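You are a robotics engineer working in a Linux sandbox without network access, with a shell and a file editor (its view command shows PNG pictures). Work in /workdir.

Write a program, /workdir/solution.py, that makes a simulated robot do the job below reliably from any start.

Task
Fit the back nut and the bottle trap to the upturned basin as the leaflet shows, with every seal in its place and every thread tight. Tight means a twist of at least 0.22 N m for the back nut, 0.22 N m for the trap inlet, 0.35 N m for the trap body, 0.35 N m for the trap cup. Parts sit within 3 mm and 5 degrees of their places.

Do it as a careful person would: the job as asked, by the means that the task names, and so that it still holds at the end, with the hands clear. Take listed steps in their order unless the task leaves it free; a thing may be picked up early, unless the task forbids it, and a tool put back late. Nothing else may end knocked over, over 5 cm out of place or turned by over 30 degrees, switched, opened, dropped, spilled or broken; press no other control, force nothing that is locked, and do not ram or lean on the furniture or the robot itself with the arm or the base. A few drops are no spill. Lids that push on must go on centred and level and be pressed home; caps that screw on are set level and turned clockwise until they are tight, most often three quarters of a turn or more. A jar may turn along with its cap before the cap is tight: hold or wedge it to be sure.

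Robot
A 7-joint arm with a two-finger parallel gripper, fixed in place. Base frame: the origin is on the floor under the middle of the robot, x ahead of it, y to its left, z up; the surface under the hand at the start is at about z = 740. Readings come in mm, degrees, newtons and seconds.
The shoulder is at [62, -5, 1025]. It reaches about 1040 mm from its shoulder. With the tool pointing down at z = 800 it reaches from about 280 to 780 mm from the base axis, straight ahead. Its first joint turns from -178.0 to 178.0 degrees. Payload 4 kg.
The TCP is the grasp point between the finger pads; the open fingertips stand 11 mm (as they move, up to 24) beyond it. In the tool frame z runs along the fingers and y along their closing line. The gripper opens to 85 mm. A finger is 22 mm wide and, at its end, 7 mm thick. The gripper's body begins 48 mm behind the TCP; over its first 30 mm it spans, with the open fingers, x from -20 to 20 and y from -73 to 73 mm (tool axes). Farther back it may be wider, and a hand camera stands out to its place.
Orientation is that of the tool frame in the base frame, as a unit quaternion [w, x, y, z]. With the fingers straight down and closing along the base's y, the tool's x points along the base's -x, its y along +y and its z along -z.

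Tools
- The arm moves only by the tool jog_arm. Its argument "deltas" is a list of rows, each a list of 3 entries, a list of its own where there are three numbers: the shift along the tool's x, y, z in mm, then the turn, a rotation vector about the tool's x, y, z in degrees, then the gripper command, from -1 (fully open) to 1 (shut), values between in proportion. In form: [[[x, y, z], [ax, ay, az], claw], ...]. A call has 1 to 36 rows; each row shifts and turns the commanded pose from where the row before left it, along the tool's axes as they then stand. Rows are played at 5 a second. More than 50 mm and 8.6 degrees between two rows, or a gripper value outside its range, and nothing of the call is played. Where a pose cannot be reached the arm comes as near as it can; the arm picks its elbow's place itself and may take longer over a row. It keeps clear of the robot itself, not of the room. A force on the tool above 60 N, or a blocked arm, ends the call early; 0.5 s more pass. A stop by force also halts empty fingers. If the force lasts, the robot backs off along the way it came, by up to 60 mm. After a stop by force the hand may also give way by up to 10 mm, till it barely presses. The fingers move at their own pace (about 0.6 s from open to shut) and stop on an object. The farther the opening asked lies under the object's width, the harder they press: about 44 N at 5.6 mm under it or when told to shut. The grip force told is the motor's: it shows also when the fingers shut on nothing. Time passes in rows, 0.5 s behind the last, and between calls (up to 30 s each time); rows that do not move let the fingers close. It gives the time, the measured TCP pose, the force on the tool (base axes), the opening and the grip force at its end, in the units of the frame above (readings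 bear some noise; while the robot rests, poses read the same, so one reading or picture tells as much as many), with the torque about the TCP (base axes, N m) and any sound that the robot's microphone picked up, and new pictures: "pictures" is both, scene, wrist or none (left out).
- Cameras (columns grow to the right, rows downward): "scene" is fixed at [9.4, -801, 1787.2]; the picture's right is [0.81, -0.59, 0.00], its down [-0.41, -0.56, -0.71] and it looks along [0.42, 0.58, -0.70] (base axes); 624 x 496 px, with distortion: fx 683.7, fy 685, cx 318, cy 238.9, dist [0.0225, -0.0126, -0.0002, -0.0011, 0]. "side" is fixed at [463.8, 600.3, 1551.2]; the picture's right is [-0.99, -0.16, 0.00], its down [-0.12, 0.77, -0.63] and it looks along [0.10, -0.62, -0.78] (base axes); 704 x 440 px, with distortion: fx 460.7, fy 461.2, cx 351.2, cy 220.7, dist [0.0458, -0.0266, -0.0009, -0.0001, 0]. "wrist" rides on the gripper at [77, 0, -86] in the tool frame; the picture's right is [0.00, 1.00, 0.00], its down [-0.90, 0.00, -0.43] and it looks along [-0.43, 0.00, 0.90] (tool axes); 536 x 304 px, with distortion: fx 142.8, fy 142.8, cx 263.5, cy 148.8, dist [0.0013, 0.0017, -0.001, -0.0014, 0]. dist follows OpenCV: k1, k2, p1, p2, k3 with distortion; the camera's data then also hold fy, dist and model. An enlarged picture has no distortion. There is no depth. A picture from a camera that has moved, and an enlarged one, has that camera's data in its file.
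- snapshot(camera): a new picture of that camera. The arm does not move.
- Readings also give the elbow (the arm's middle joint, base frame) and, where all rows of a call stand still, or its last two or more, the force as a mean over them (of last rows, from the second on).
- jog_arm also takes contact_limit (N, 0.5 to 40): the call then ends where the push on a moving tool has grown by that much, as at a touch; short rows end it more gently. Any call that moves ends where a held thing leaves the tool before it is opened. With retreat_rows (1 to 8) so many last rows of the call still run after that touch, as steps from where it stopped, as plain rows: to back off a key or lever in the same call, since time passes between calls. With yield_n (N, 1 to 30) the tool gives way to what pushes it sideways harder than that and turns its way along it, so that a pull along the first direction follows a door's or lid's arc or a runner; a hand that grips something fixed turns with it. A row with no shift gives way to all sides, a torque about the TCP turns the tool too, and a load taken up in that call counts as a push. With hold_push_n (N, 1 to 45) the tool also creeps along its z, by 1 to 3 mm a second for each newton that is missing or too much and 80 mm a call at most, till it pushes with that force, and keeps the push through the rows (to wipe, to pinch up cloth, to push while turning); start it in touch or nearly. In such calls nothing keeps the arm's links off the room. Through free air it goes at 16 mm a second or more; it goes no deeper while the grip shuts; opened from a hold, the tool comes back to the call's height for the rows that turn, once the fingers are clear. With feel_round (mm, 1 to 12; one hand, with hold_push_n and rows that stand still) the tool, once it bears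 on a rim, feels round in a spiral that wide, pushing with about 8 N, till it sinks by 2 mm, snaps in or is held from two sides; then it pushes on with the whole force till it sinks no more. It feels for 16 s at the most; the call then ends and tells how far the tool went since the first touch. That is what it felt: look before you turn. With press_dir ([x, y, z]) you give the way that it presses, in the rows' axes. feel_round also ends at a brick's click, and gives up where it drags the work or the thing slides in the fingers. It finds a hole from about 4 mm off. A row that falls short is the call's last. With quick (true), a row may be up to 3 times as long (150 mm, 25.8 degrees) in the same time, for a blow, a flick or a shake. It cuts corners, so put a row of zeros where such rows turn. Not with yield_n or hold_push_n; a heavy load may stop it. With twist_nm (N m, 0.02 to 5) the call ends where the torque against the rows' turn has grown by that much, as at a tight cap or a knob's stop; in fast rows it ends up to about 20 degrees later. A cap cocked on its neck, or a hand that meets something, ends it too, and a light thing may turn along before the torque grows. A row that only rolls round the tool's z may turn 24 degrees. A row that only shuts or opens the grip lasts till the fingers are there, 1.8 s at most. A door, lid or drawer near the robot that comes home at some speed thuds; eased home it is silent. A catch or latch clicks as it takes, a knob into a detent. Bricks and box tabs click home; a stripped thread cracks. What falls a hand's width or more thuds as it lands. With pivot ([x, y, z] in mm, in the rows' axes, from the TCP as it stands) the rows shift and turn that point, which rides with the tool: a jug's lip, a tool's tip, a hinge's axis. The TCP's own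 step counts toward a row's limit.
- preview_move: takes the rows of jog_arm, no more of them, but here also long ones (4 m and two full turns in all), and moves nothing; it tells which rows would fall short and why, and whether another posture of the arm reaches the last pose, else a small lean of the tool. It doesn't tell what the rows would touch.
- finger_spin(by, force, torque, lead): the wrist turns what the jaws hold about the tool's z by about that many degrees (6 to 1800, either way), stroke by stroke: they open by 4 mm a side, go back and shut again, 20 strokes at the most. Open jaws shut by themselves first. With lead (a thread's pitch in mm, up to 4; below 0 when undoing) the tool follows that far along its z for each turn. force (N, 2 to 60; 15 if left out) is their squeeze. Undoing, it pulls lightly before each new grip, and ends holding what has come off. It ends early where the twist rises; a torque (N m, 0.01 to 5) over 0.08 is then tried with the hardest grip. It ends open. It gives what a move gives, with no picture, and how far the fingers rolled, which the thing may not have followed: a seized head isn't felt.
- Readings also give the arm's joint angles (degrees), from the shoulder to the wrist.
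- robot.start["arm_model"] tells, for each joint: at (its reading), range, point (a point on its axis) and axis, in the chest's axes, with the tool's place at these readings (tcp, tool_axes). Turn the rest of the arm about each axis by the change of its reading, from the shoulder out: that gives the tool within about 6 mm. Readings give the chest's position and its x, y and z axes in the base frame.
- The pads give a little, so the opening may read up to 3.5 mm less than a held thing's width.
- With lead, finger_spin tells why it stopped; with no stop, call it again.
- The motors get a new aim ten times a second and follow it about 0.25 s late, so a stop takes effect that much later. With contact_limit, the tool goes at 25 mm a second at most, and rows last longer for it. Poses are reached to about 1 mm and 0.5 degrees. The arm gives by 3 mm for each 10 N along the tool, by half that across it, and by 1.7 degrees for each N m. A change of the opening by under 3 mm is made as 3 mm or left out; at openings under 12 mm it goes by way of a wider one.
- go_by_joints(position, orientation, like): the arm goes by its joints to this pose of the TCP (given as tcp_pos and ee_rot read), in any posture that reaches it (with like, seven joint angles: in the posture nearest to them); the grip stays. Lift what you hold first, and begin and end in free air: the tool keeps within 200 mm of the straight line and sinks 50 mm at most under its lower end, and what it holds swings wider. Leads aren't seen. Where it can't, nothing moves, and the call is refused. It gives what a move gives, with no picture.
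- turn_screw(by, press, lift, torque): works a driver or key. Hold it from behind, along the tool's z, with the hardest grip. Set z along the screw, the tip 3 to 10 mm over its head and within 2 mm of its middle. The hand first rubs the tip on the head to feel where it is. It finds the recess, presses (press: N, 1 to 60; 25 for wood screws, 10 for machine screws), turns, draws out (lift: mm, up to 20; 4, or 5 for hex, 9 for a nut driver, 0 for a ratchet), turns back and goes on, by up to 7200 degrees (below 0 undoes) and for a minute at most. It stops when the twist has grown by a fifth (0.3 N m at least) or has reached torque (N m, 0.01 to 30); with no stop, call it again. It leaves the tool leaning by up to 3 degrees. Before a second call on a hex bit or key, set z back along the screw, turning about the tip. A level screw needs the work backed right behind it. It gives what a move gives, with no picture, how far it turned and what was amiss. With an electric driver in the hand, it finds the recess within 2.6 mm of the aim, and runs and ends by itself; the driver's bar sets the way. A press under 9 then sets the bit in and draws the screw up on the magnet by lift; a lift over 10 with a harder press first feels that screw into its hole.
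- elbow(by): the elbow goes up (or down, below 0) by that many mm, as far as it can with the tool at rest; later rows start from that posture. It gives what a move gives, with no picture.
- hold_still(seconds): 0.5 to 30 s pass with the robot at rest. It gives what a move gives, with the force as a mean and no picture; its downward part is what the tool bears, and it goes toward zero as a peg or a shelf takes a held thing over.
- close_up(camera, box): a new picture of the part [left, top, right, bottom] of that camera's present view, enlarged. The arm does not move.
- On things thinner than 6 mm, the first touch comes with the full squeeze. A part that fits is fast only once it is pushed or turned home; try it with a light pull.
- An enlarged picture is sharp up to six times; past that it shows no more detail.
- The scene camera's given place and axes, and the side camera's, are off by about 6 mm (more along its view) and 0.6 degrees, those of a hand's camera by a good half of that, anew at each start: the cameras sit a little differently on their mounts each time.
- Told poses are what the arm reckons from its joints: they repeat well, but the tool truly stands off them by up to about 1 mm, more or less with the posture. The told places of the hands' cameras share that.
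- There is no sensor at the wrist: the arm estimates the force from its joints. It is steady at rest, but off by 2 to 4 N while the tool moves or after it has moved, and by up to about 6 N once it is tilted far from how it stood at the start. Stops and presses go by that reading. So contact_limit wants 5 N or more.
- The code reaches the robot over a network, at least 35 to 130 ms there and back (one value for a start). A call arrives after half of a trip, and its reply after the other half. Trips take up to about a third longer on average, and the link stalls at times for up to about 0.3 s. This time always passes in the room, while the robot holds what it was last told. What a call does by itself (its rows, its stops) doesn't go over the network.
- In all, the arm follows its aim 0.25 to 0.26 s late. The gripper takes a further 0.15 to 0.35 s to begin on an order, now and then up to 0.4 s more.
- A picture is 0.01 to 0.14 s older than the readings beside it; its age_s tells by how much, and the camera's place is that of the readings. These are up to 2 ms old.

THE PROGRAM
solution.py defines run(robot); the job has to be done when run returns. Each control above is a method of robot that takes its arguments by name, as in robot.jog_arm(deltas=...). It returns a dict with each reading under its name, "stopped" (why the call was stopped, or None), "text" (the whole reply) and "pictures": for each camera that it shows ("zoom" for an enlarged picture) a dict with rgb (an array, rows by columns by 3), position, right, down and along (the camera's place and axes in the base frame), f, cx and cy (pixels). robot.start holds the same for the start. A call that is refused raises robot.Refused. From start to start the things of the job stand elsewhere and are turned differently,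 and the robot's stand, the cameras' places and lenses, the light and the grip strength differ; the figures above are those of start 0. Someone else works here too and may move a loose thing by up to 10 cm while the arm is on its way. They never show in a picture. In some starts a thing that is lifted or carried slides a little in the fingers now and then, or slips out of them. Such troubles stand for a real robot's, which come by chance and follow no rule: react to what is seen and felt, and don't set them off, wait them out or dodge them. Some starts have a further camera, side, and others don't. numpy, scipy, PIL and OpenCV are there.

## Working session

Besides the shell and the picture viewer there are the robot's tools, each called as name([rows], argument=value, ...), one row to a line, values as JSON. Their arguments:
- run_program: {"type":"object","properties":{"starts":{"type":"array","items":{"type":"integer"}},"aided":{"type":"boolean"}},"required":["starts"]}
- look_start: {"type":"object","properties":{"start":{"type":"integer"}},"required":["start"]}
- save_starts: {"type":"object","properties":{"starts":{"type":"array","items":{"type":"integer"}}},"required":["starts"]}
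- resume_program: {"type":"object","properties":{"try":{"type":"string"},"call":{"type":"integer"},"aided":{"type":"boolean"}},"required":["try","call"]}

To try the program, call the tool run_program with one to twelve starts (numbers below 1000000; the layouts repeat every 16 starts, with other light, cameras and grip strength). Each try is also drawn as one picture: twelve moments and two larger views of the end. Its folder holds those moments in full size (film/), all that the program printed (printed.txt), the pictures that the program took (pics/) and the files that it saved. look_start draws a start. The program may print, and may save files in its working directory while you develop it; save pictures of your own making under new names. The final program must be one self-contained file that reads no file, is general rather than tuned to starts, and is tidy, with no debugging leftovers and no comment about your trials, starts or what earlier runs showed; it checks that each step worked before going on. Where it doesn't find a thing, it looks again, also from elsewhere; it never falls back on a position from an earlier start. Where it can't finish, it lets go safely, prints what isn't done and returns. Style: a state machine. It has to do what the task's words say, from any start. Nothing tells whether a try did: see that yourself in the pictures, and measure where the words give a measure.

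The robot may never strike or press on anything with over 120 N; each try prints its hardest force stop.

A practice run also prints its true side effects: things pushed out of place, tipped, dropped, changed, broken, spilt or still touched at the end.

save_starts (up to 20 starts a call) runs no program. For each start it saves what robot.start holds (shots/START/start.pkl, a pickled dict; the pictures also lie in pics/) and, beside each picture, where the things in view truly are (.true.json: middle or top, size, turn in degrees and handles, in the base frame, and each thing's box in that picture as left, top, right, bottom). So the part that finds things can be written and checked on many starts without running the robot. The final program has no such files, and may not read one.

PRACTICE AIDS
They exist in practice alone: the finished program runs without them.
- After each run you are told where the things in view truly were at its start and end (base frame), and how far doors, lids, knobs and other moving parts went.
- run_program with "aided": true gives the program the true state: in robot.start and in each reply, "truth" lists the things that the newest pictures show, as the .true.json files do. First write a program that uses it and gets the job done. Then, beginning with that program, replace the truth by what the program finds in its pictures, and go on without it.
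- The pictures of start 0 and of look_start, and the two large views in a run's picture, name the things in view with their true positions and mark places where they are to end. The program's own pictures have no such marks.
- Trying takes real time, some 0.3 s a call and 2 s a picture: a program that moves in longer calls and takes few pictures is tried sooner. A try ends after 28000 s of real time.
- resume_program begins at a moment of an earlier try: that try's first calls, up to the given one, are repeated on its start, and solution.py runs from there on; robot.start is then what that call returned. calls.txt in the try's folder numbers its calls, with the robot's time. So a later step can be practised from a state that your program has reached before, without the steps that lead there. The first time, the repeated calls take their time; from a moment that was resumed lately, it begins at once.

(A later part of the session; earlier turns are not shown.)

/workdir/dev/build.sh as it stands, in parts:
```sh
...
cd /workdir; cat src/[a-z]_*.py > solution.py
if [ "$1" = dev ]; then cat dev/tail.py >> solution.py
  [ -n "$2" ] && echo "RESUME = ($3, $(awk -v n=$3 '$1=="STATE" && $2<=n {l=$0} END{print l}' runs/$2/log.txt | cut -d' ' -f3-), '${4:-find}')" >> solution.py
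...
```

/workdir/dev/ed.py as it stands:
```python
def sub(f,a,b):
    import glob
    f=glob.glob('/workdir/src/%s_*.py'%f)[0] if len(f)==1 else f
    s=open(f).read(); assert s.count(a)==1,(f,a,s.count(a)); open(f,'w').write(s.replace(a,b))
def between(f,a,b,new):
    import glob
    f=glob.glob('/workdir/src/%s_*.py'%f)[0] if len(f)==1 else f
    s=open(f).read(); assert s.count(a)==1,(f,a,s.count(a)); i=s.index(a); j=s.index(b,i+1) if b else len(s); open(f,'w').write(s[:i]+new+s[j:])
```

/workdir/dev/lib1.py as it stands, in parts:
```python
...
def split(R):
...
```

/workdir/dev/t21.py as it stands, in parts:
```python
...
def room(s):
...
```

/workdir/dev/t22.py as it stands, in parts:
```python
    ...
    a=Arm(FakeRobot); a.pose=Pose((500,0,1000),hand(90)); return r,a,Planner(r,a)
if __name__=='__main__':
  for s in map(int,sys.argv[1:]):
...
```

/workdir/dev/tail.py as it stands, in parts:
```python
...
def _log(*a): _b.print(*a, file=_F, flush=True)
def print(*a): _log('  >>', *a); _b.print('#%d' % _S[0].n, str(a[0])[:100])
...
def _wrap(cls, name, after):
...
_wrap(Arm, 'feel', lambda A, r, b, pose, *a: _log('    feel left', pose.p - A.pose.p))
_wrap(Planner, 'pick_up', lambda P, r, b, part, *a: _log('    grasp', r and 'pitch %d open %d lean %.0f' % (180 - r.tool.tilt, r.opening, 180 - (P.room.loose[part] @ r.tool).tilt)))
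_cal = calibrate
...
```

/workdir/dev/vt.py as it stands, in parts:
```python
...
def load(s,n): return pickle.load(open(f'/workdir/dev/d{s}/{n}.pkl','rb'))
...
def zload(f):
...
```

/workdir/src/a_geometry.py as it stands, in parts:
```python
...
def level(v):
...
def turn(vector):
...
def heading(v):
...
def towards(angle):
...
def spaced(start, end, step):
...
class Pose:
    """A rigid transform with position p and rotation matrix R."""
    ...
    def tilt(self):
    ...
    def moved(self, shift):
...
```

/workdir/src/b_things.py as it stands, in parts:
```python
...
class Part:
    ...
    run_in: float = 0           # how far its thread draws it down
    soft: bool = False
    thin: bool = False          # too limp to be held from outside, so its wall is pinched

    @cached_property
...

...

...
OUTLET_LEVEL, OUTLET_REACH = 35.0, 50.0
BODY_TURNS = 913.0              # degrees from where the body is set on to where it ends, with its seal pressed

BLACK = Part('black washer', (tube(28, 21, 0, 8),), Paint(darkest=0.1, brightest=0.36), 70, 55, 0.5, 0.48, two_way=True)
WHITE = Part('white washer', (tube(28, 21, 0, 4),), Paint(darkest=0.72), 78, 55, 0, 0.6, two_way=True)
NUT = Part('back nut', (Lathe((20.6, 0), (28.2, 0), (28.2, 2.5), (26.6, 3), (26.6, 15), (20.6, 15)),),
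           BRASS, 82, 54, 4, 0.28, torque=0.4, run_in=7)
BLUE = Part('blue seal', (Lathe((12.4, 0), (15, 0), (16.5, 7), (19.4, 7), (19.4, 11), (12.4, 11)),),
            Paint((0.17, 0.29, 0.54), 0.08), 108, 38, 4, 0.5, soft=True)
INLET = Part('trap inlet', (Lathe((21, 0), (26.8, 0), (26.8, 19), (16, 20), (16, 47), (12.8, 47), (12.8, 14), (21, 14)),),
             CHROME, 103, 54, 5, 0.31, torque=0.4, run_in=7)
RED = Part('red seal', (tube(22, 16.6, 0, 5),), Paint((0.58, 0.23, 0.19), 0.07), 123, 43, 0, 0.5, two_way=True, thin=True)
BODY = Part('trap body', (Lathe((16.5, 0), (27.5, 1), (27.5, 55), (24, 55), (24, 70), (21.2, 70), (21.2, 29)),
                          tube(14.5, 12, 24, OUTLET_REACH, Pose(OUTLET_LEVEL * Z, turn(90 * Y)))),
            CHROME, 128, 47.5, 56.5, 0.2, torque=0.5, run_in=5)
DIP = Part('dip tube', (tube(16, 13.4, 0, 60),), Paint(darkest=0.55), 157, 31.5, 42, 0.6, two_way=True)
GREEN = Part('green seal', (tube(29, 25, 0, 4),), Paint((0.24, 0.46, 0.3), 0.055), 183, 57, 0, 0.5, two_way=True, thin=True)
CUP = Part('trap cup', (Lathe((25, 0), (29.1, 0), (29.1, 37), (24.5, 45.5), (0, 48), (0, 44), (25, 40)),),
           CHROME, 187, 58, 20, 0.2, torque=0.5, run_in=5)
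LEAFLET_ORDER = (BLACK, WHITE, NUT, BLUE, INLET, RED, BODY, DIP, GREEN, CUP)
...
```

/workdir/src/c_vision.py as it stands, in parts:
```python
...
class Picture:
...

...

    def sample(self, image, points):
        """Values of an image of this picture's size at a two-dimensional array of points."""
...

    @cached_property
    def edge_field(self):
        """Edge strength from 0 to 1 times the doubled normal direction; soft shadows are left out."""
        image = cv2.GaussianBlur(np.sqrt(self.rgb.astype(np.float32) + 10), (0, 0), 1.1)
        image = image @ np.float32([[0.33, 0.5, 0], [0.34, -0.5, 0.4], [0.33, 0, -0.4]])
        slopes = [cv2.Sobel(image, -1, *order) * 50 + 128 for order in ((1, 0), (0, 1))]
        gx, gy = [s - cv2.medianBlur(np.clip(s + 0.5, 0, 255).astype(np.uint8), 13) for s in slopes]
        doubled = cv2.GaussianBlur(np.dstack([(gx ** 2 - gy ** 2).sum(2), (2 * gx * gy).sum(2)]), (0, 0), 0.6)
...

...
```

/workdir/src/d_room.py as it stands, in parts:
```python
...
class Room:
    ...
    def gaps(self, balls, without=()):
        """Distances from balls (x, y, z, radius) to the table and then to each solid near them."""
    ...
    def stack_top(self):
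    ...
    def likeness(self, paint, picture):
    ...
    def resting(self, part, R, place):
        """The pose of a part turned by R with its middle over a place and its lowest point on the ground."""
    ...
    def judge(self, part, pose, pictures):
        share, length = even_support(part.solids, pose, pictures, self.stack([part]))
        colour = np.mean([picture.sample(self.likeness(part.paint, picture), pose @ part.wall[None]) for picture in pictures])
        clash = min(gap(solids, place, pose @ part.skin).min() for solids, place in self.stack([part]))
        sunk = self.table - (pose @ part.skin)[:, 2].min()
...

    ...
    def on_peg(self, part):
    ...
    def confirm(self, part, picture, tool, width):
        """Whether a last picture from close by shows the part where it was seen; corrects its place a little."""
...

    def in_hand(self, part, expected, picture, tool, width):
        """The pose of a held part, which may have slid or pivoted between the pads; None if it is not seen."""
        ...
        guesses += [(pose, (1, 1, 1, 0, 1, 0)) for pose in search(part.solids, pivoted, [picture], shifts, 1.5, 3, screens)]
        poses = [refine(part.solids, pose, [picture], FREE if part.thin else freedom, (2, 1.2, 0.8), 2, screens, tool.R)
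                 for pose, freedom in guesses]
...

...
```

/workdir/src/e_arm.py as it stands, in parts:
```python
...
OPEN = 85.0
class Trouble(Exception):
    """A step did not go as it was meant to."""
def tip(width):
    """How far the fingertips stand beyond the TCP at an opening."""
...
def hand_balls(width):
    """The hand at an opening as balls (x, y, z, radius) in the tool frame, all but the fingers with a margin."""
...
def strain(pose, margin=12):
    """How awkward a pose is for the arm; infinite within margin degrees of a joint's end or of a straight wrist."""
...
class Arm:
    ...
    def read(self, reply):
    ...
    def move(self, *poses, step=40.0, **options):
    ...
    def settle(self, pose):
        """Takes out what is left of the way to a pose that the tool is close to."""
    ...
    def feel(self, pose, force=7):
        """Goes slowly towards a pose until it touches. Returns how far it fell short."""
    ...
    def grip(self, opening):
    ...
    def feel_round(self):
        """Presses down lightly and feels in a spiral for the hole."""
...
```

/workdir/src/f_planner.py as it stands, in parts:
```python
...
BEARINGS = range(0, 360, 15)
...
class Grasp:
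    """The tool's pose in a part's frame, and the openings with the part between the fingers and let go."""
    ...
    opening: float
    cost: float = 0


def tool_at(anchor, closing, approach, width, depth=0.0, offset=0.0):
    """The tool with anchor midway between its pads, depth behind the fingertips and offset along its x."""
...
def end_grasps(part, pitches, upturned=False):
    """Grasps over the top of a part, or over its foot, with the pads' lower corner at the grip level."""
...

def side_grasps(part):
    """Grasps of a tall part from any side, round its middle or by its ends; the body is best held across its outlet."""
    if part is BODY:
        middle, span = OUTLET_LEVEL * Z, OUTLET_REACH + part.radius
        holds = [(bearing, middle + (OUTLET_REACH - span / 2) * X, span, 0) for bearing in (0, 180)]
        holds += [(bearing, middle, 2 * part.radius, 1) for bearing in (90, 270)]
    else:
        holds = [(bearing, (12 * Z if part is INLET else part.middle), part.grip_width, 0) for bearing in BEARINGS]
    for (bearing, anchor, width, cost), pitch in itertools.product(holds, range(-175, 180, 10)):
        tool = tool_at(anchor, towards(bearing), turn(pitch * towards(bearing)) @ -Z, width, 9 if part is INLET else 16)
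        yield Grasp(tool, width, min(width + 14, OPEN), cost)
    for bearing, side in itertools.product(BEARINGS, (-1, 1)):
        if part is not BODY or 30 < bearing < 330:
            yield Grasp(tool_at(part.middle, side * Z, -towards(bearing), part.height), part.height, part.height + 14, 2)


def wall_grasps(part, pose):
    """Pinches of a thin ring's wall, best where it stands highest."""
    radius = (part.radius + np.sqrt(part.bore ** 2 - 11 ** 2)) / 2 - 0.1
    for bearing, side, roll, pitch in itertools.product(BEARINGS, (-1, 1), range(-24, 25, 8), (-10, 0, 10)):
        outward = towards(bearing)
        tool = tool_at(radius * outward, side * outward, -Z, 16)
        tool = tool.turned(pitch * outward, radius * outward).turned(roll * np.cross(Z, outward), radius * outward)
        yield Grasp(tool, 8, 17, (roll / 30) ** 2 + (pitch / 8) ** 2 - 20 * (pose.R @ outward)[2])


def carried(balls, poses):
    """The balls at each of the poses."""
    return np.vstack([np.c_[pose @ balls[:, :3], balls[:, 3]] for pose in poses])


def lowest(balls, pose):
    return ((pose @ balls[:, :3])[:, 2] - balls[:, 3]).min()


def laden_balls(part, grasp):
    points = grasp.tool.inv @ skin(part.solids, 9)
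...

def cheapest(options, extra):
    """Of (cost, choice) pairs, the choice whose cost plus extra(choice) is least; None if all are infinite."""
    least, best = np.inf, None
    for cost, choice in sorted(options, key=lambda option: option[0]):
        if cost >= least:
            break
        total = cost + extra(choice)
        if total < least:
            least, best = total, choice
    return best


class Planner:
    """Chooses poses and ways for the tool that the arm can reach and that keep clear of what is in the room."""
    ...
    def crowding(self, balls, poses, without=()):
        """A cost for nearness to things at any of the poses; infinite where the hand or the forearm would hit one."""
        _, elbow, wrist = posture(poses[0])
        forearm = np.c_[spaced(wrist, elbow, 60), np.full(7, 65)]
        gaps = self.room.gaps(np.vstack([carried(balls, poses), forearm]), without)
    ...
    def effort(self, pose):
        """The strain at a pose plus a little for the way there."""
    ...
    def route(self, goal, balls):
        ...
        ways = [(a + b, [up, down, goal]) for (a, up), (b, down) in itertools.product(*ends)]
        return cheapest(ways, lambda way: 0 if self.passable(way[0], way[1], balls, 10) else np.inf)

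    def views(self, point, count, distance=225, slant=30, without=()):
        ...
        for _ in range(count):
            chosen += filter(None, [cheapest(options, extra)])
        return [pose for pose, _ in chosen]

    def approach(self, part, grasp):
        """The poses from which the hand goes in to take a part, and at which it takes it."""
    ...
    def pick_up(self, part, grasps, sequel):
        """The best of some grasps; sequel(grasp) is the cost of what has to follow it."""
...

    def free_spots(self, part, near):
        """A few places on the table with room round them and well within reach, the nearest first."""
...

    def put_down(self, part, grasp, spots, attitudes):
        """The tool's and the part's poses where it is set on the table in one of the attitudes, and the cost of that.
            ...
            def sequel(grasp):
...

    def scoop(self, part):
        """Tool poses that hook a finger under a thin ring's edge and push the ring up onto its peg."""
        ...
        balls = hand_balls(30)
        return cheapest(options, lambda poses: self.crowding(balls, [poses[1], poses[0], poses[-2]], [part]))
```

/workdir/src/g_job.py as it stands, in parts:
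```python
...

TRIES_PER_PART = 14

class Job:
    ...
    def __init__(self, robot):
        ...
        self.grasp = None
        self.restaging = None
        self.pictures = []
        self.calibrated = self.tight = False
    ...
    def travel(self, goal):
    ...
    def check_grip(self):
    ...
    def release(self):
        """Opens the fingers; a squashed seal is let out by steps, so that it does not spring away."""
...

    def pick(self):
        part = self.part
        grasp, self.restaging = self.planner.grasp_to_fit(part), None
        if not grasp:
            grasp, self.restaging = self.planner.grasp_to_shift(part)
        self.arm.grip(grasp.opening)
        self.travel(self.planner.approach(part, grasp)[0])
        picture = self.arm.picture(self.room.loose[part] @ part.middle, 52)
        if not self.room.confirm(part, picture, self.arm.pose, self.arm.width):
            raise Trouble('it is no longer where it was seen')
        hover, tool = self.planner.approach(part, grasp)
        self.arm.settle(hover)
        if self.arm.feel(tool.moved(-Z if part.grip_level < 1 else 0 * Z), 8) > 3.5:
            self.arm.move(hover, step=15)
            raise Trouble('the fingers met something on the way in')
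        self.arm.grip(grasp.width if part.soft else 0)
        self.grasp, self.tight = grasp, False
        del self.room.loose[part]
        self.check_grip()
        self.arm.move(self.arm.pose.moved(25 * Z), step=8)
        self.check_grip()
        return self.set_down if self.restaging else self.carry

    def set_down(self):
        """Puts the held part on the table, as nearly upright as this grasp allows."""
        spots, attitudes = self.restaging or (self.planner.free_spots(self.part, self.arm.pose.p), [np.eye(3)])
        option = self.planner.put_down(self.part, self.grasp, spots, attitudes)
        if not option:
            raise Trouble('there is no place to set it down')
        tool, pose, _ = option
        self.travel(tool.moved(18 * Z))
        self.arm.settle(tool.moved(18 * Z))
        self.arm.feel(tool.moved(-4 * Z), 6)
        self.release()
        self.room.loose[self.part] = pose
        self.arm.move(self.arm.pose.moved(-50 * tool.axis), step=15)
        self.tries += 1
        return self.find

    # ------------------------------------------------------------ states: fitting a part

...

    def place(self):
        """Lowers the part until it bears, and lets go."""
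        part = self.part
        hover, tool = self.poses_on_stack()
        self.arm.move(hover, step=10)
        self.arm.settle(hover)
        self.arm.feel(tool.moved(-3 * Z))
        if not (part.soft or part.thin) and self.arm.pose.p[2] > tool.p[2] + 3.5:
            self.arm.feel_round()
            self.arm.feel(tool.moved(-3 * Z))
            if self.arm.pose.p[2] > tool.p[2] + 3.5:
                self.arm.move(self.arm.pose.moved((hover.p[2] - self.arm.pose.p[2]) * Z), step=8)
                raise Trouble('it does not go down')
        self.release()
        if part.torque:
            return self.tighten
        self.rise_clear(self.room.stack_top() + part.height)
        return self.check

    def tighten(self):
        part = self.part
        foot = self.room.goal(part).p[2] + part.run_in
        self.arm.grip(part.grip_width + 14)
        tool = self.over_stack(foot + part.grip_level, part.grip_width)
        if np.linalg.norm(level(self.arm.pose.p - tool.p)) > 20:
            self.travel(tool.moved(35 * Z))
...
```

View /workdir/pics/v.png

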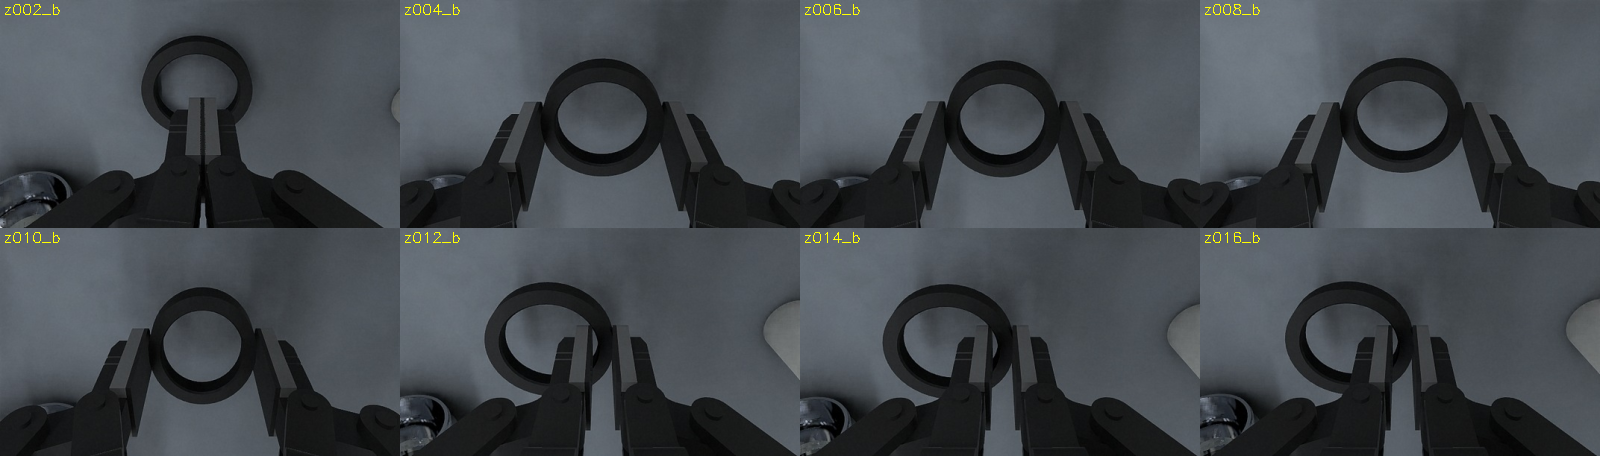

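```bash
cd /workdir; cat > dev/turns.py <<'E'
import pickle,glob,sys
for pat in sys.argv[1:]:
 for run in sorted(glob.glob('/workdir/runs/%s*'%pat)):
  o=''
  for k,n,base in (('nut','back nut',1080),('inlet','trap inlet',1080),('body','trap body',900),('cup','trap cup',900)):
    h=sorted(glob.glob(run+'/z*hand_%s.pkl'%k)); c=sorted(glob.glob(run+'/z*chk_%s.pkl'%k))
    if h and c:
        a=pickle.load(open(h[-1],'rb'))['truth'][n]['yaw']; b=pickle.load(open(c[-1],'rb'))['truth'][n]['yaw']
        o+=' %s %+d'%(k,(a-b-base+180)%360-180)
        if k=='cup': o+=' final body yaw %d'%pickle.load(open(c[-1],'rb'))['truth']['trap body']['yaw']
  print(run.split('/')[-1],o)
E
python3 dev/turns.py 032 037 039
```

```text
032_start0  nut +22 inlet +31
032_start7  nut +6 inlet +3 body +10 cup +7 final body yaw -103
037_start0  nut +0 inlet +6 body +11
037_start1  nut -1 inlet +21 body -4 cup +9 final body yaw -77
037_start13  nut -3 inlet +1 body +8 cup +12 final body yaw -92
037_start2 
037_start3 
039_start0  cup -49 final body yaw -94
```

```bash
cd /workdir; cat > /tmp/t.py <<'E'
exec(open('/workdir/dev/vt.py').read())
class A: pass
for z in ('049','051','053','058','060','062'):
    d,r,P=zload(glob.glob('/workdir/runs/037_start0/z%s*.pkl'%z)[0]); a=A(); a.pose=d['tool']; pl=Planner(r,a); q=r.loose[BODY]
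    print(z,'mid',q@BODY.middle,'axis',heading(q.axis).round(),'outlet',q.R[:,0],'bearing',heading(q.p).round())
    o=''
    for g in side_grasps(BODY):
        if g.width<75 or g.cost: continue
        t=q@g.tool
        if t.tilt<=115: continue
        hover,tool=pl.approach(BODY,g); st=max(strain(hover),strain(tool),strain(tool.moved(25*Z)))
        cr=pl.crowding(hand_balls(g.opening),[tool,hover],[BODY])
        o+=' p%d/l%d:%s'%(180-g.tool.tilt,180-t.tilt,'S' if st==np.inf else 'C' if cr==np.inf else 'ok')
    print('   ',o)
E
python3 /tmp/t.py; python3 dev/mont.py 1 1200 runs/037_start0/z049*.jpg runs/037_start0/z060*.jpg
```

```text
049 mid [ 516.86 -451.99  767.45] axis -124.0 outlet [ 0.79 -0.54 -0.29] bearing -38.0Traceback (most recent call last):
  File "/tmp/t.py", line 12, in <module>
    cr=pl.crowding(hand_balls(g.opening),[tool,hover],[BODY])
  File "src", line 1014, in crowding
    res = self.concatenate(tuple(objs), axis=axis)
ValueError: all the input array dimensions except for the concatenation axis must match exactly, but along dimension 0, the array at index 0 has size 8 and the array at index 1 has size 7
```

View /workdir/pics/v.png

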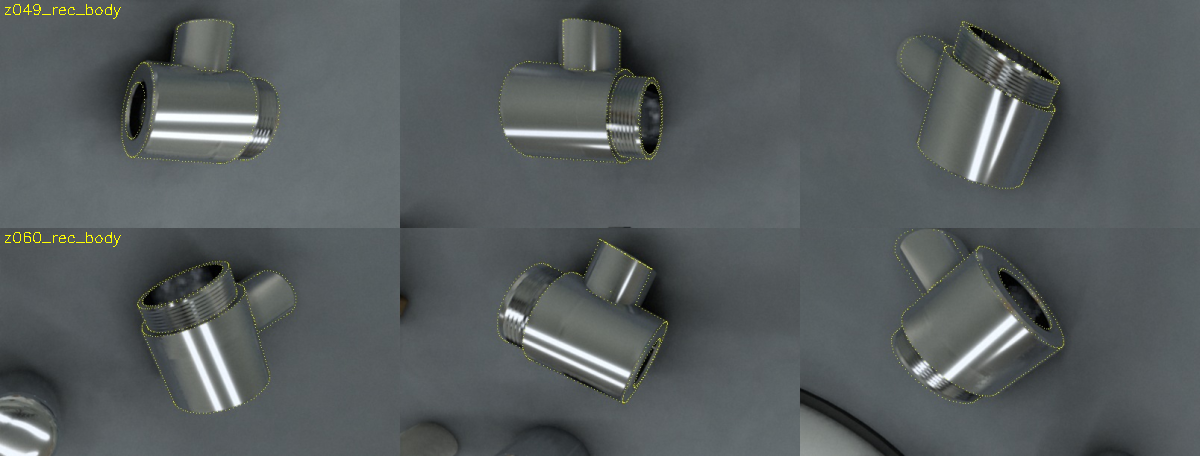

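```bash
cd /workdir; python3 - <<'E'
exec(open('dev/ed.py').read())
# --- parts
sub('b','''    soft: bool = False
    thin: bool = False          # too limp to be held from outside, so its wall is pinched
''','''    soft: bool = False          # it is carried squashed
    limp: bool = False          # off its peg it keeps its shape only if it is pinched by its wall
    thin: bool = False          # even on its peg it cannot be taken from outside
''')
sub('b','70, 55, 0.5, 0.48, two_way=True)','70, 55, 0.5, 0.48,\n             two_way=True, limp=True)')
sub('b','123, 43, 0, 0.5, two_way=True, thin=True)','123, 43, 0, 0.5,\n           two_way=True, limp=True, thin=True)')
sub('b','183, 57, 0, 0.5, two_way=True, thin=True)','183, 57, 0, 0.5,\n             two_way=True, limp=True, thin=True)')
sub('b','''    @cached_property
    def wall(self):''','''    @cached_property
    def pinch_level(self):
        """How far its foot stands out beyond the fingertips when its wall is pinched."""
        return self.height - 4.5 if self.height > 6 else 0

    @cached_property
    def wall(self):''')
# --- room
sub('d','''        colour = np.mean([picture.sample(self.likeness(part.paint, picture), pose @ part.wall[None]) for picture in pictures])
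''','''        shaded = replace(part.paint, darkest=0.6 * part.paint.darkest)
        colour = np.mean([picture.sample(self.likeness(shaded, picture), pose @ part.wall[None]) for picture in pictures])
''')
sub('d','def in_hand(self, part, expected, picture, tool, width):','def in_hand(self, part, expected, picture, tool, width):')
sub('d','FREE if part.thin else freedom','FREE if width < part.radius else freedom')
# --- planner
sub('f','''    cost: float = 0

''','''    cost: float = 0
    pinch: bool = False

''')
between('f','def side_grasps','def carried','''def side_grasps(part):
    """Grasps of a tall part from any side, round its middle or by its ends; the body is best held across its outlet."""
    if part is BODY:
        middle, span = OUTLET_LEVEL * Z, OUTLET_REACH + part.radius
        holds = [(bearing, middle + (OUTLET_REACH - span / 2) * X, span, 0) for bearing in (0, 180)]
        holds += [(bearing, middle, 2 * part.radius, 1) for bearing in (90, 270)]
    else:
        holds = [(bearing, (12 * Z if part is INLET else part.middle), part.grip_width, 0) for bearing in BEARINGS]
    depths = {INLET: (9,), BODY: (16, 10)}.get(part, (16,))
    for (bearing, anchor, width, cost), pitch, depth in itertools.product(holds, range(-175, 180, 10), depths):
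        tool = tool_at(anchor, towards(bearing), turn(pitch * towards(bearing)) @ -Z, width, depth)
        yield Grasp(tool, width, min(width + 14, OPEN), cost + (16 - depth) / 6)
    for bearing, side in itertools.product(BEARINGS, (-1, 1)):
        if part is not BODY or 30 < bearing < 330:
            yield Grasp(tool_at(part.middle, side * Z, -towards(bearing), part.height), part.height, part.height + 14, 2)


def wall_grasps(part, pose):
    """Pinches of a ring's wall, best where it stands highest."""
    inside = np.sqrt(part.bore ** 2 - 11 ** 2)
    radius, width = (part.radius + inside) / 2 - 0.1, part.radius - inside - 0.5
    for bearing, side, roll, pitch in itertools.product(BEARINGS, (-1, 1), range(-24, 25, 8), (-10, 0, 10)):
        outward = towards(bearing)
        anchor = radius * outward + part.pinch_level * Z
        tool = tool_at(anchor, side * outward, -Z, 16).turned(pitch * outward, anchor).turned(roll * np.cross(Z, outward), anchor)
        yield Grasp(tool, width, width + 10, (roll / 30) ** 2 + (pitch / 8) ** 2 - 20 * (pose.R @ outward)[2], pinch=True)


def shifting_grasps(part, pose):
    if part.flat:
        return [grasp for upturned in (False, True) for grasp in end_grasps(part, range(-60, 61, 12), upturned)]
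    return list(end_grasps(part, range(-40, 41, 8)) if pose.tilt < 50 else side_grasps(part))


''')
between('f','def cheapest','class Planner','''def cheapest(options, extra):
    """Of (cost, choice) pairs, the one whose cost plus extra(choice) is least; the choice is None if all are infinite."""
    least, best = np.inf, None
    for cost, choice in sorted(options, key=lambda option: option[0]):
        if cost >= least:
            break
        total = cost + extra(choice)
        if total < least:
            least, best = total, choice
    return least, best


''')
sub('f','forearm = np.c_[spaced(wrist, elbow, 60), np.full(7, 65)]','forearm = np.c_[np.linspace(wrist, elbow, 7), np.full(7, 65)]')
sub('f','balls, 10) else np.inf)','balls, 10) else np.inf)[1]')
sub('f','filter(None, [cheapest(options, extra)])','filter(None, [cheapest(options, extra)[1]])')
sub('f','self.crowding(balls, [poses[1], poses[0], poses[-2]], [part]))','self.crowding(balls, [poses[1], poses[0], poses[-2]], [part]))[1]')
between('f','    def approach(','    def free_spots','''    def pick_up(self, part, pose, grasps, sequel):
        """The cost of the best of some grasps, and that grasp; sequel(grasp) is the cost of what has to follow."""
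        def extra(grasp):
            hover, tool = approach(part, pose, grasp)
            if max(strain(hover), strain(tool.moved(25 * Z))) == np.inf:
                return np.inf
            way = [tool, Pose((tool.p + hover.p) / 2, tool.R), hover]
            cost = self.crowding(hand_balls(grasp.opening), way, [part]) + self.crowding(hand_balls(grasp.width), [tool], [part])
            return cost if cost == np.inf else cost + sequel(grasp)

        tools = [(grasp, pose @ grasp.tool) for grasp in grasps if (pose.R @ grasp.tool.axis)[2] < -0.42]
        return cheapest([(grasp.cost + self.effort(tool), grasp) for grasp, tool in tools], extra)

    def put_on(self, part, grasp):
        """The tool's poses with a part just over the stack, and with it as far down as it is brought."""
        goal, top = self.room.goal(part), self.room.stack_top()
        end = Pose(level(goal.p) + (top - part.pinch_level if grasp.pinch else goal.p[2] + part.run_in) * Z, goal.R)
        options = []
        for yaw in (BODY_TURNS,) if part is BODY else BEARINGS:
            tool = end.turned(yaw * Z, end.p) @ grasp.tool
            hover = tool.moved((top + 13 - end.p[2]) * Z)
            options.append((self.effort(tool) + strain(hover), (hover, tool)))
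        balls = hand_balls(grasp.opening)
        return cheapest(options, lambda poses: 0 if self.room.gaps(carried(balls, poses[1:])).min() > -6 else np.inf)[1]

''')
sub('f','def laden_balls','''def approach(part, pose, grasp):
    """The tool's poses from which it goes in to take a part, and at which it takes it."""
    tool = pose @ grasp.tool
    top = (grasp.tool.inv @ part.skin)[:, 2].min()
    return tool.moved((top - tip(grasp.opening) - 22) * tool.axis), tool


def laden_balls''')
between('f','    def put_down(','    def scoop','''    def put_down(self, part, grasp, spots, attitudes, sequel=lambda pose: 0):
        """The cost of setting a part on the table in the best of some attitudes, and its pose when it is let go."""
        balls, options = hand_balls(grasp.opening), []
        for (rank, spot), R in itertools.product(enumerate(spots), attitudes):
            pose = self.room.resting(part, R, spot)
            fall = max(self.room.table - 1 - lowest(balls, pose @ grasp.tool), 0)
            if (pose @ grasp.tool).tilt > 112 and fall < (35 if part.flat else 3):
                for turned in (pose.moved(fall * Z).turned(yaw * Z, spot) for yaw in BEARINGS):
                    options.append((strain(turned @ grasp.tool) + 0.25 * rank + fall / 15 + part.flat * pose.tilt / 30, turned))

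        def extra(pose):
            tool = pose @ grasp.tool
            away = tool.moved(-50 * tool.axis)
            cost = self.crowding(balls, [tool, away], [part]) if strain(away) < np.inf else np.inf
            return cost if cost == np.inf else cost + sequel(pose)

        return cheapest(options, extra)

    def grasp_to_fit(self, part):
        """A grasp with which a part can go straight onto the stack, or None."""
        pose = self.room.loose[part]
        if part.limp and not self.room.on_peg(part):
            grasps = wall_grasps(part, pose)
        else:
            grasps = end_grasps(part, (0,) if part is BODY else range(-24, 25, 8))
        return self.pick_up(part, pose, grasps, lambda grasp: 0 if self.put_on(part, grasp) else np.inf)[1]

    def grasp_to_shift(self, part):
        """A grasp with which a part can be set down upright, or else so that the next grasp can, and where it goes."""
        pose = self.room.loose[part]
        spots = self.free_spots(part, pose.p)
        raisings, onward = {}, {}

        def tipped(grasp, tilts):
            closing = grasp.tool.R[:, 1]
            turns = [turn(tilt * closing) for tilt in tilts if abs(closing[2]) < 0.1]
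            return [R for R in turns if part is not BODY or R[2, 0] > -0.4]

        def raising(grasp):
            attitudes = [np.eye(3)] + (tipped(grasp, (-55, -40, 40, 55)) if part.flat else [])
            return self.put_down(part, grasp, spots, attitudes)

        def raising_cost(grasp):
            key = (grasp.opening, *np.round([*grasp.tool.R[2], grasp.tool.p[2]], 2))
            return raisings[key] if key in raisings else raisings.setdefault(key, raising(grasp)[0])

        def onward_cost(place):
            key = tuple(np.round([*place.p / 100, *place.R.flat], 1))
            if key not in onward:
                onward[key] = self.pick_up(part, place, shifting_grasps(part, place), raising_cost)[0]
            return onward[key]

        def staging(grasp):
            attitudes = [pose.R] if part.flat or pose.tilt < 135 else tipped(grasp, (-90, 90))
            return self.put_down(part, grasp, spots[:3], attitudes, onward_cost)

        grasps = wall_grasps(part, pose) if part.limp else shifting_grasps(part, pose)
        for step, cost in ((raising, raising_cost), (staging, lambda grasp: 0 if staging(grasp)[1] else np.inf)):
            best = self.pick_up(part, pose, list(grasps), cost)[1]
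            if best:
                return best, step(best)[1]
        raise Trouble('there is no way to take it')

''')
sub('f',"        grasps = wall_grasps(part, pose) if part.limp else shifting_grasps(part, pose)\n","")
sub('f',"best = self.pick_up(part, pose, list(grasps), cost)[1]","best = self.pick_up(part, pose, shifting_grasps(part, pose), cost)[1]")
sub('f','''def shifting_grasps(part, pose):
''','''def shifting_grasps(part, pose):
    """All the grasps that may serve to move a part from one place on the table to another."""
    if part.limp:
        return list(wall_grasps(part, pose))
''')
# --- job
between('g','    def pick(self):','    # ------------------------------------------------------------ states: fitting','''    def pick(self):
        part = self.part
        grasp, self.staging = self.planner.grasp_to_fit(part), None
        if not grasp:
            grasp, self.staging = self.planner.grasp_to_shift(part)
        self.arm.grip(grasp.opening)
        self.travel(approach(part, self.room.loose[part], grasp)[0])
        picture = self.arm.picture(self.room.loose[part] @ part.middle, 52)
        if not self.room.confirm(part, picture, self.arm.pose, self.arm.width):
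            raise Trouble('it is no longer where it was seen')
        hover, tool = approach(part, self.room.loose[part], grasp)
        self.arm.settle(hover)
        if self.arm.feel(tool.moved(-Z if part.height < 6 else 0 * Z), 8) > 3.5:
            self.arm.move(hover, step=15)
            raise Trouble('the fingers met something on the way in')
        self.arm.grip(grasp.width if part.soft else 0)
        self.grasp, self.tight = grasp, False
        del self.room.loose[part]
        self.check_grip()
        self.arm.move(self.arm.pose.moved(25 * Z), step=8)
        self.check_grip()
        return self.set_down if self.staging else self.carry

    def set_down(self):
        """Puts the held part on the table: as planned, or upright at the nearest free spot."""
        part = self.part
        pose = self.staging or self.planner.put_down(part, self.grasp, self.planner.free_spots(part, self.arm.pose.p), [np.eye(3)])[1]
        if not pose:
            raise Trouble('there is no place to set it down')
        tool = pose @ self.grasp.tool
        self.travel(tool.moved(18 * Z))
        self.arm.settle(tool.moved(18 * Z))
        self.arm.feel(tool.moved(-4 * Z), 6)
        self.release()
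        self.room.loose[part] = pose
        self.arm.move(self.arm.pose.moved(-50 * tool.axis), step=15)
        self.tries += 1
        return self.find

''')
between('g','    def place(self):','    def tighten','''    def place(self):
        """Lowers the part until it bears, and lets go. One that stops short is helped to find its way by feel."""
        part = self.part
        hover, tool = self.poses_on_stack()
        if self.grasp.pinch:
            slack = part.pinch_level / 2 or np.inf
        else:
            slack = 10 if part.flat and not part.torque else 3.5
        self.arm.move(hover, step=10)
        self.arm.settle(hover)
        self.arm.feel(tool.moved(-3 * Z))
        if self.arm.pose.p[2] > tool.p[2] + slack:
            self.arm.feel_round()
            self.arm.feel(tool.moved(-3 * Z))
        if self.arm.pose.p[2] > tool.p[2] + slack and not self.grasp.pinch:
            self.arm.move(self.arm.pose.moved((hover.p[2] - self.arm.pose.p[2]) * Z), step=8)
            self.tries += 1
            return self.carry if self.tries % 3 else self.recover
        self.release()
        if part.torque:
            return self.tighten
        self.rise_clear(self.room.stack_top() + part.height)
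        return self.check

''')
sub('g',"        self.restaging = None\n        self.pictures","        self.staging = None\n        self.pictures")
sub('g',"            self.restaging = None\n","            self.staging = None\n")
sub('g','TRIES_PER_PART = 14','TRIES_PER_PART = 20')
sub('dev/tail.py',"""_wrap(Planner, 'pick_up', lambda P, r, b, part, *a: _log('    grasp', r and 'pitch %d open %d lean %.0f' % (180 - r.tool.tilt, r.opening, 180 - (P.room.loose[part] @ r.tool).tilt)))""",
"""def _gl(P, g, part, to=None): _log('    grasp', g and 'pitch %d open %d lean %.0f' % (180 - g.tool.tilt, g.opening, 180 - (P.room.loose[part] @ g.tool).tilt), to and '-> %s tilt %.0f lean %.0f' % (to.p, to.tilt, 180 - (to @ g.tool).tilt) or '')
_wrap(Planner, 'grasp_to_fit', lambda P, r, b, part: _gl(P, r, part))
_wrap(Planner, 'grasp_to_shift', lambda P, r, b, part: _gl(P, r[0], part, r[1]))""")
E
cat > dev/t29.py <<'E'
exec(open('/workdir/dev/vt.py').read())
class A: pass
def chain(r,a,part):
    pl=Planner(r,a); o=''; t0=time.time()
    for k in range(4):
        q=r.loose[part]; g=pl.grasp_to_fit(part)
        if g: o+=' fit'; break
        try: g,to=pl.grasp_to_shift(part)
        except Trouble: o+=' NOWAY'; break
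        o+=' [w%d l%d -> t%d l%d z%d]'%(g.width,180-(q@g.tool).tilt,to.tilt,180-(to@g.tool).tilt,(to@part.skin)[:,2].min()-r.table)
        r.loose[part]=r.resting(part,np.eye(3),to@part.middle) if part.flat and to.tilt<60 else to
    return o+' %.0fs'%(time.time()-t0)
if __name__=='__main__':
  for z in ('042','049','051','053','058','060','062'):
    d,r,P=zload(glob.glob('/workdir/runs/037_start0/z%s*.pkl'%z)[0]); a=A(); a.pose=d['tool']
    print(z,chain(r,a,BODY),flush=True)
  for part,R in ((BODY,turn(180*X)),(CUP,turn(180*X)),(CUP,turn(90*X)),(INLET,turn(180*X)),(INLET,turn(90*Y)),(DIP,turn(90*Y)),(NUT,turn(180*X)),(BLUE,turn(180*X)),(BLACK,np.eye(3))):
    d,r,P=zload(glob.glob('/workdir/runs/037_start0/z042*.pkl')[0]); r.loose.pop(BODY); r.fitted={p:r.goal(p) for p in LEAFLET_ORDER[:LEAFLET_ORDER.index(part)]}
    r.loose[part]=r.resting(part,R,np.array([640,-330,740.])); print(part.name,r.loose[part].tilt.round(),chain(r,a,part),flush=True)
E
python3 dev/t29.py
```

```text
042  [w77 l25 -> t0 l65 z0] fit 0s
049  [w70 l1 -> t90 l1 z0] [w77 l47 -> t0 l45 z0] fit 5s
051  [w77 l15 -> t90 l15 z0] [w77 l46 -> t0 l45 z0] fit 4s
053  [w77 l45 -> t0 l45 z0] fit 0s
058  [w77 l9 -> t90 l9 z0] [w77 l45 -> t0 l45 z0] fit 5s
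060  [w77 l27 -> t0 l65 z0] fit 0s
062  [w77 l45 -> t0 l45 z0] fit 0s
trap body 180.0  [w77 l25 -> t89 l65 z0] [w77 l35 -> t0 l55 z0] fit 1s
trap cup 180.0  [w58 l25 -> t90 l65 z0] [w58 l35 -> t0 l55 z0] fit 3s
trap cup 90.0  [w58 l28 -> t0 l65 z0] fit 0s
trap inlet 180.0  [w54 l25 -> t90 l65 z0] [w54 l46 -> t0 l45 z0] fit 2s
trap inlet 90.0  [w54 l5 -> t89 l5 z0] [w54 l46 -> t0 l45 z0] fit 15s
dip tube 90.0  [w31 l5 -> t89 l5 z0] [w31 l65 -> t0 l25 z0] fit 17s
back nut 180.0  NOWAY 50s
blue seal 180.0  NOWAY 49s
black washer 0.0  fit 0s
```

```bash
cd /workdir && ls && ls dev src && wc -l src/*.py && ls runs | tail -20 && cat dev/build.sh && cat dev/extra.py
```

```text
dev
pics
runs
shots
solution.py
src
start0
dev:
an.py
build.sh
cal.pkl
d0
d1
d10
d11
d12
d13
d14
d15
d2
d3
d4
d5
d6
d7
d8
d9
e1.py
e10.py
e11.py
e12.py
e13.py
e14.py
e15.py
e16.py
e17.py
e2.py
e20.py
e3.py
e4.py
e5.py
e6.py
e7.py
e8.py
e9.py
ed.py
extra.py
lg
lib0.py
lib1.py
mont.py
par.sh
pk.py
rect.py
rectify.py
t1.py
t10.py
t11.py
t12.py
t13.py
t14.py
t15.py
t16.py
t17.py
t18.py
t2.py
t20.py
t21.py
t22.py
t23.py
t24.py
t25.py
t26.py
t27.py
t28.py
t29.py
t3.py
tail.py
turns.py
vt.py

src:
a_geometry.py
b_things.py
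c_vision.py
d_room.py
e_arm.py
f_planner.py
g_job.py
  192 src/a_geometry.py
  117 src/b_things.py
  178 src/c_vision.py
  259 src/d_room.py
  182 src/e_arm.py
  278 src/f_planner.py
  401 src/g_job.py
 1607 total
031_start17
031_start20
031_start22
031_start24
031_start26
031_start29
032_start0
032_start7
033_start0
034_start0
035_start0
036_start0
037_start0
037_start1
037_start13
037_start2
037_start3
038_start0
039_start0
040_start3
#!/bin/bash
# build.sh -> final solution.py ; build.sh dev [run_dir call [first_state]] -> with dev tail (optionally resuming; uses last STATE line at or before call)
cd /workdir; cat src/[a-z]_*.py > solution.py
if [ "$1" = dev ]; then cat dev/tail.py >> solution.py
  [ -n "$2" ] && echo "RESUME = ($3, $(awk -v n=$3 '$1=="STATE" && $2<=n {l=$0} END{print l}' runs/$2/log.txt | cut -d' ' -f3-), '${4:-find}')" >> solution.py
  [ -f dev/extra.py ] && cat dev/extra.py >> solution.py
fi
python3 -c "import ast;ast.parse(open('solution.py').read())"; wc -l solution.py

def _exp(self):
  try:
    A,R=self.arm,self.room; S=_S[0]; P=BLACK
    def T(tag=None):
        p=A.picture(A.pose@(20*Z),50)
        if tag: _save(tag,[p])
        return S.truth[_N[P]]
    def ts(tag=None): t=T(tag); return '%s t%d w%.1f'%(np.array(t['centre']),t['tilt'],A.width)
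    out=towards(0)
    def where():
        self.travel(tool_at(np.array([580,-251,800.]),out,-Z,50)); return np.array(T()['centre'])*(1,1,0)+R.table*Z
    for mode,w,lev in [('o',0,.5),('o',51,.5),('o',48,.5),('o',53,.5),('o',44,.5),('w',0,3),('w',0,1.5),('w',0,4)]:
        p=where()
        tool,op=(tool_at(p+lev*Z,out,-Z,max(w,30)),68) if mode=='o' else (tool_at(p+23*out+lev*Z,out,-Z,10),20)
        A.grip(op); self.travel(tool.moved(25*Z)); A.settle(tool.moved(25*Z)); A.feel(tool,8); A.grip(w); s=ts('a')
        f=S.hold_still(seconds=.5)['grip_force']; A.move(A.pose.moved(25*Z),step=8); s+=' g%.0f | '%f+ts('b')
        A.move(A.pose.moved(60*X),A.pose); s+=' | '+ts(); A.feel(tool,6)
        for o in np.arange(A.width+4,op,5): A.grip(o)
        A.grip(op); A.move(A.pose.moved(30*Z),step=8); _log(mode,w,lev,s)
  except Trouble as t: _log(t)
Job.find=_exp
```

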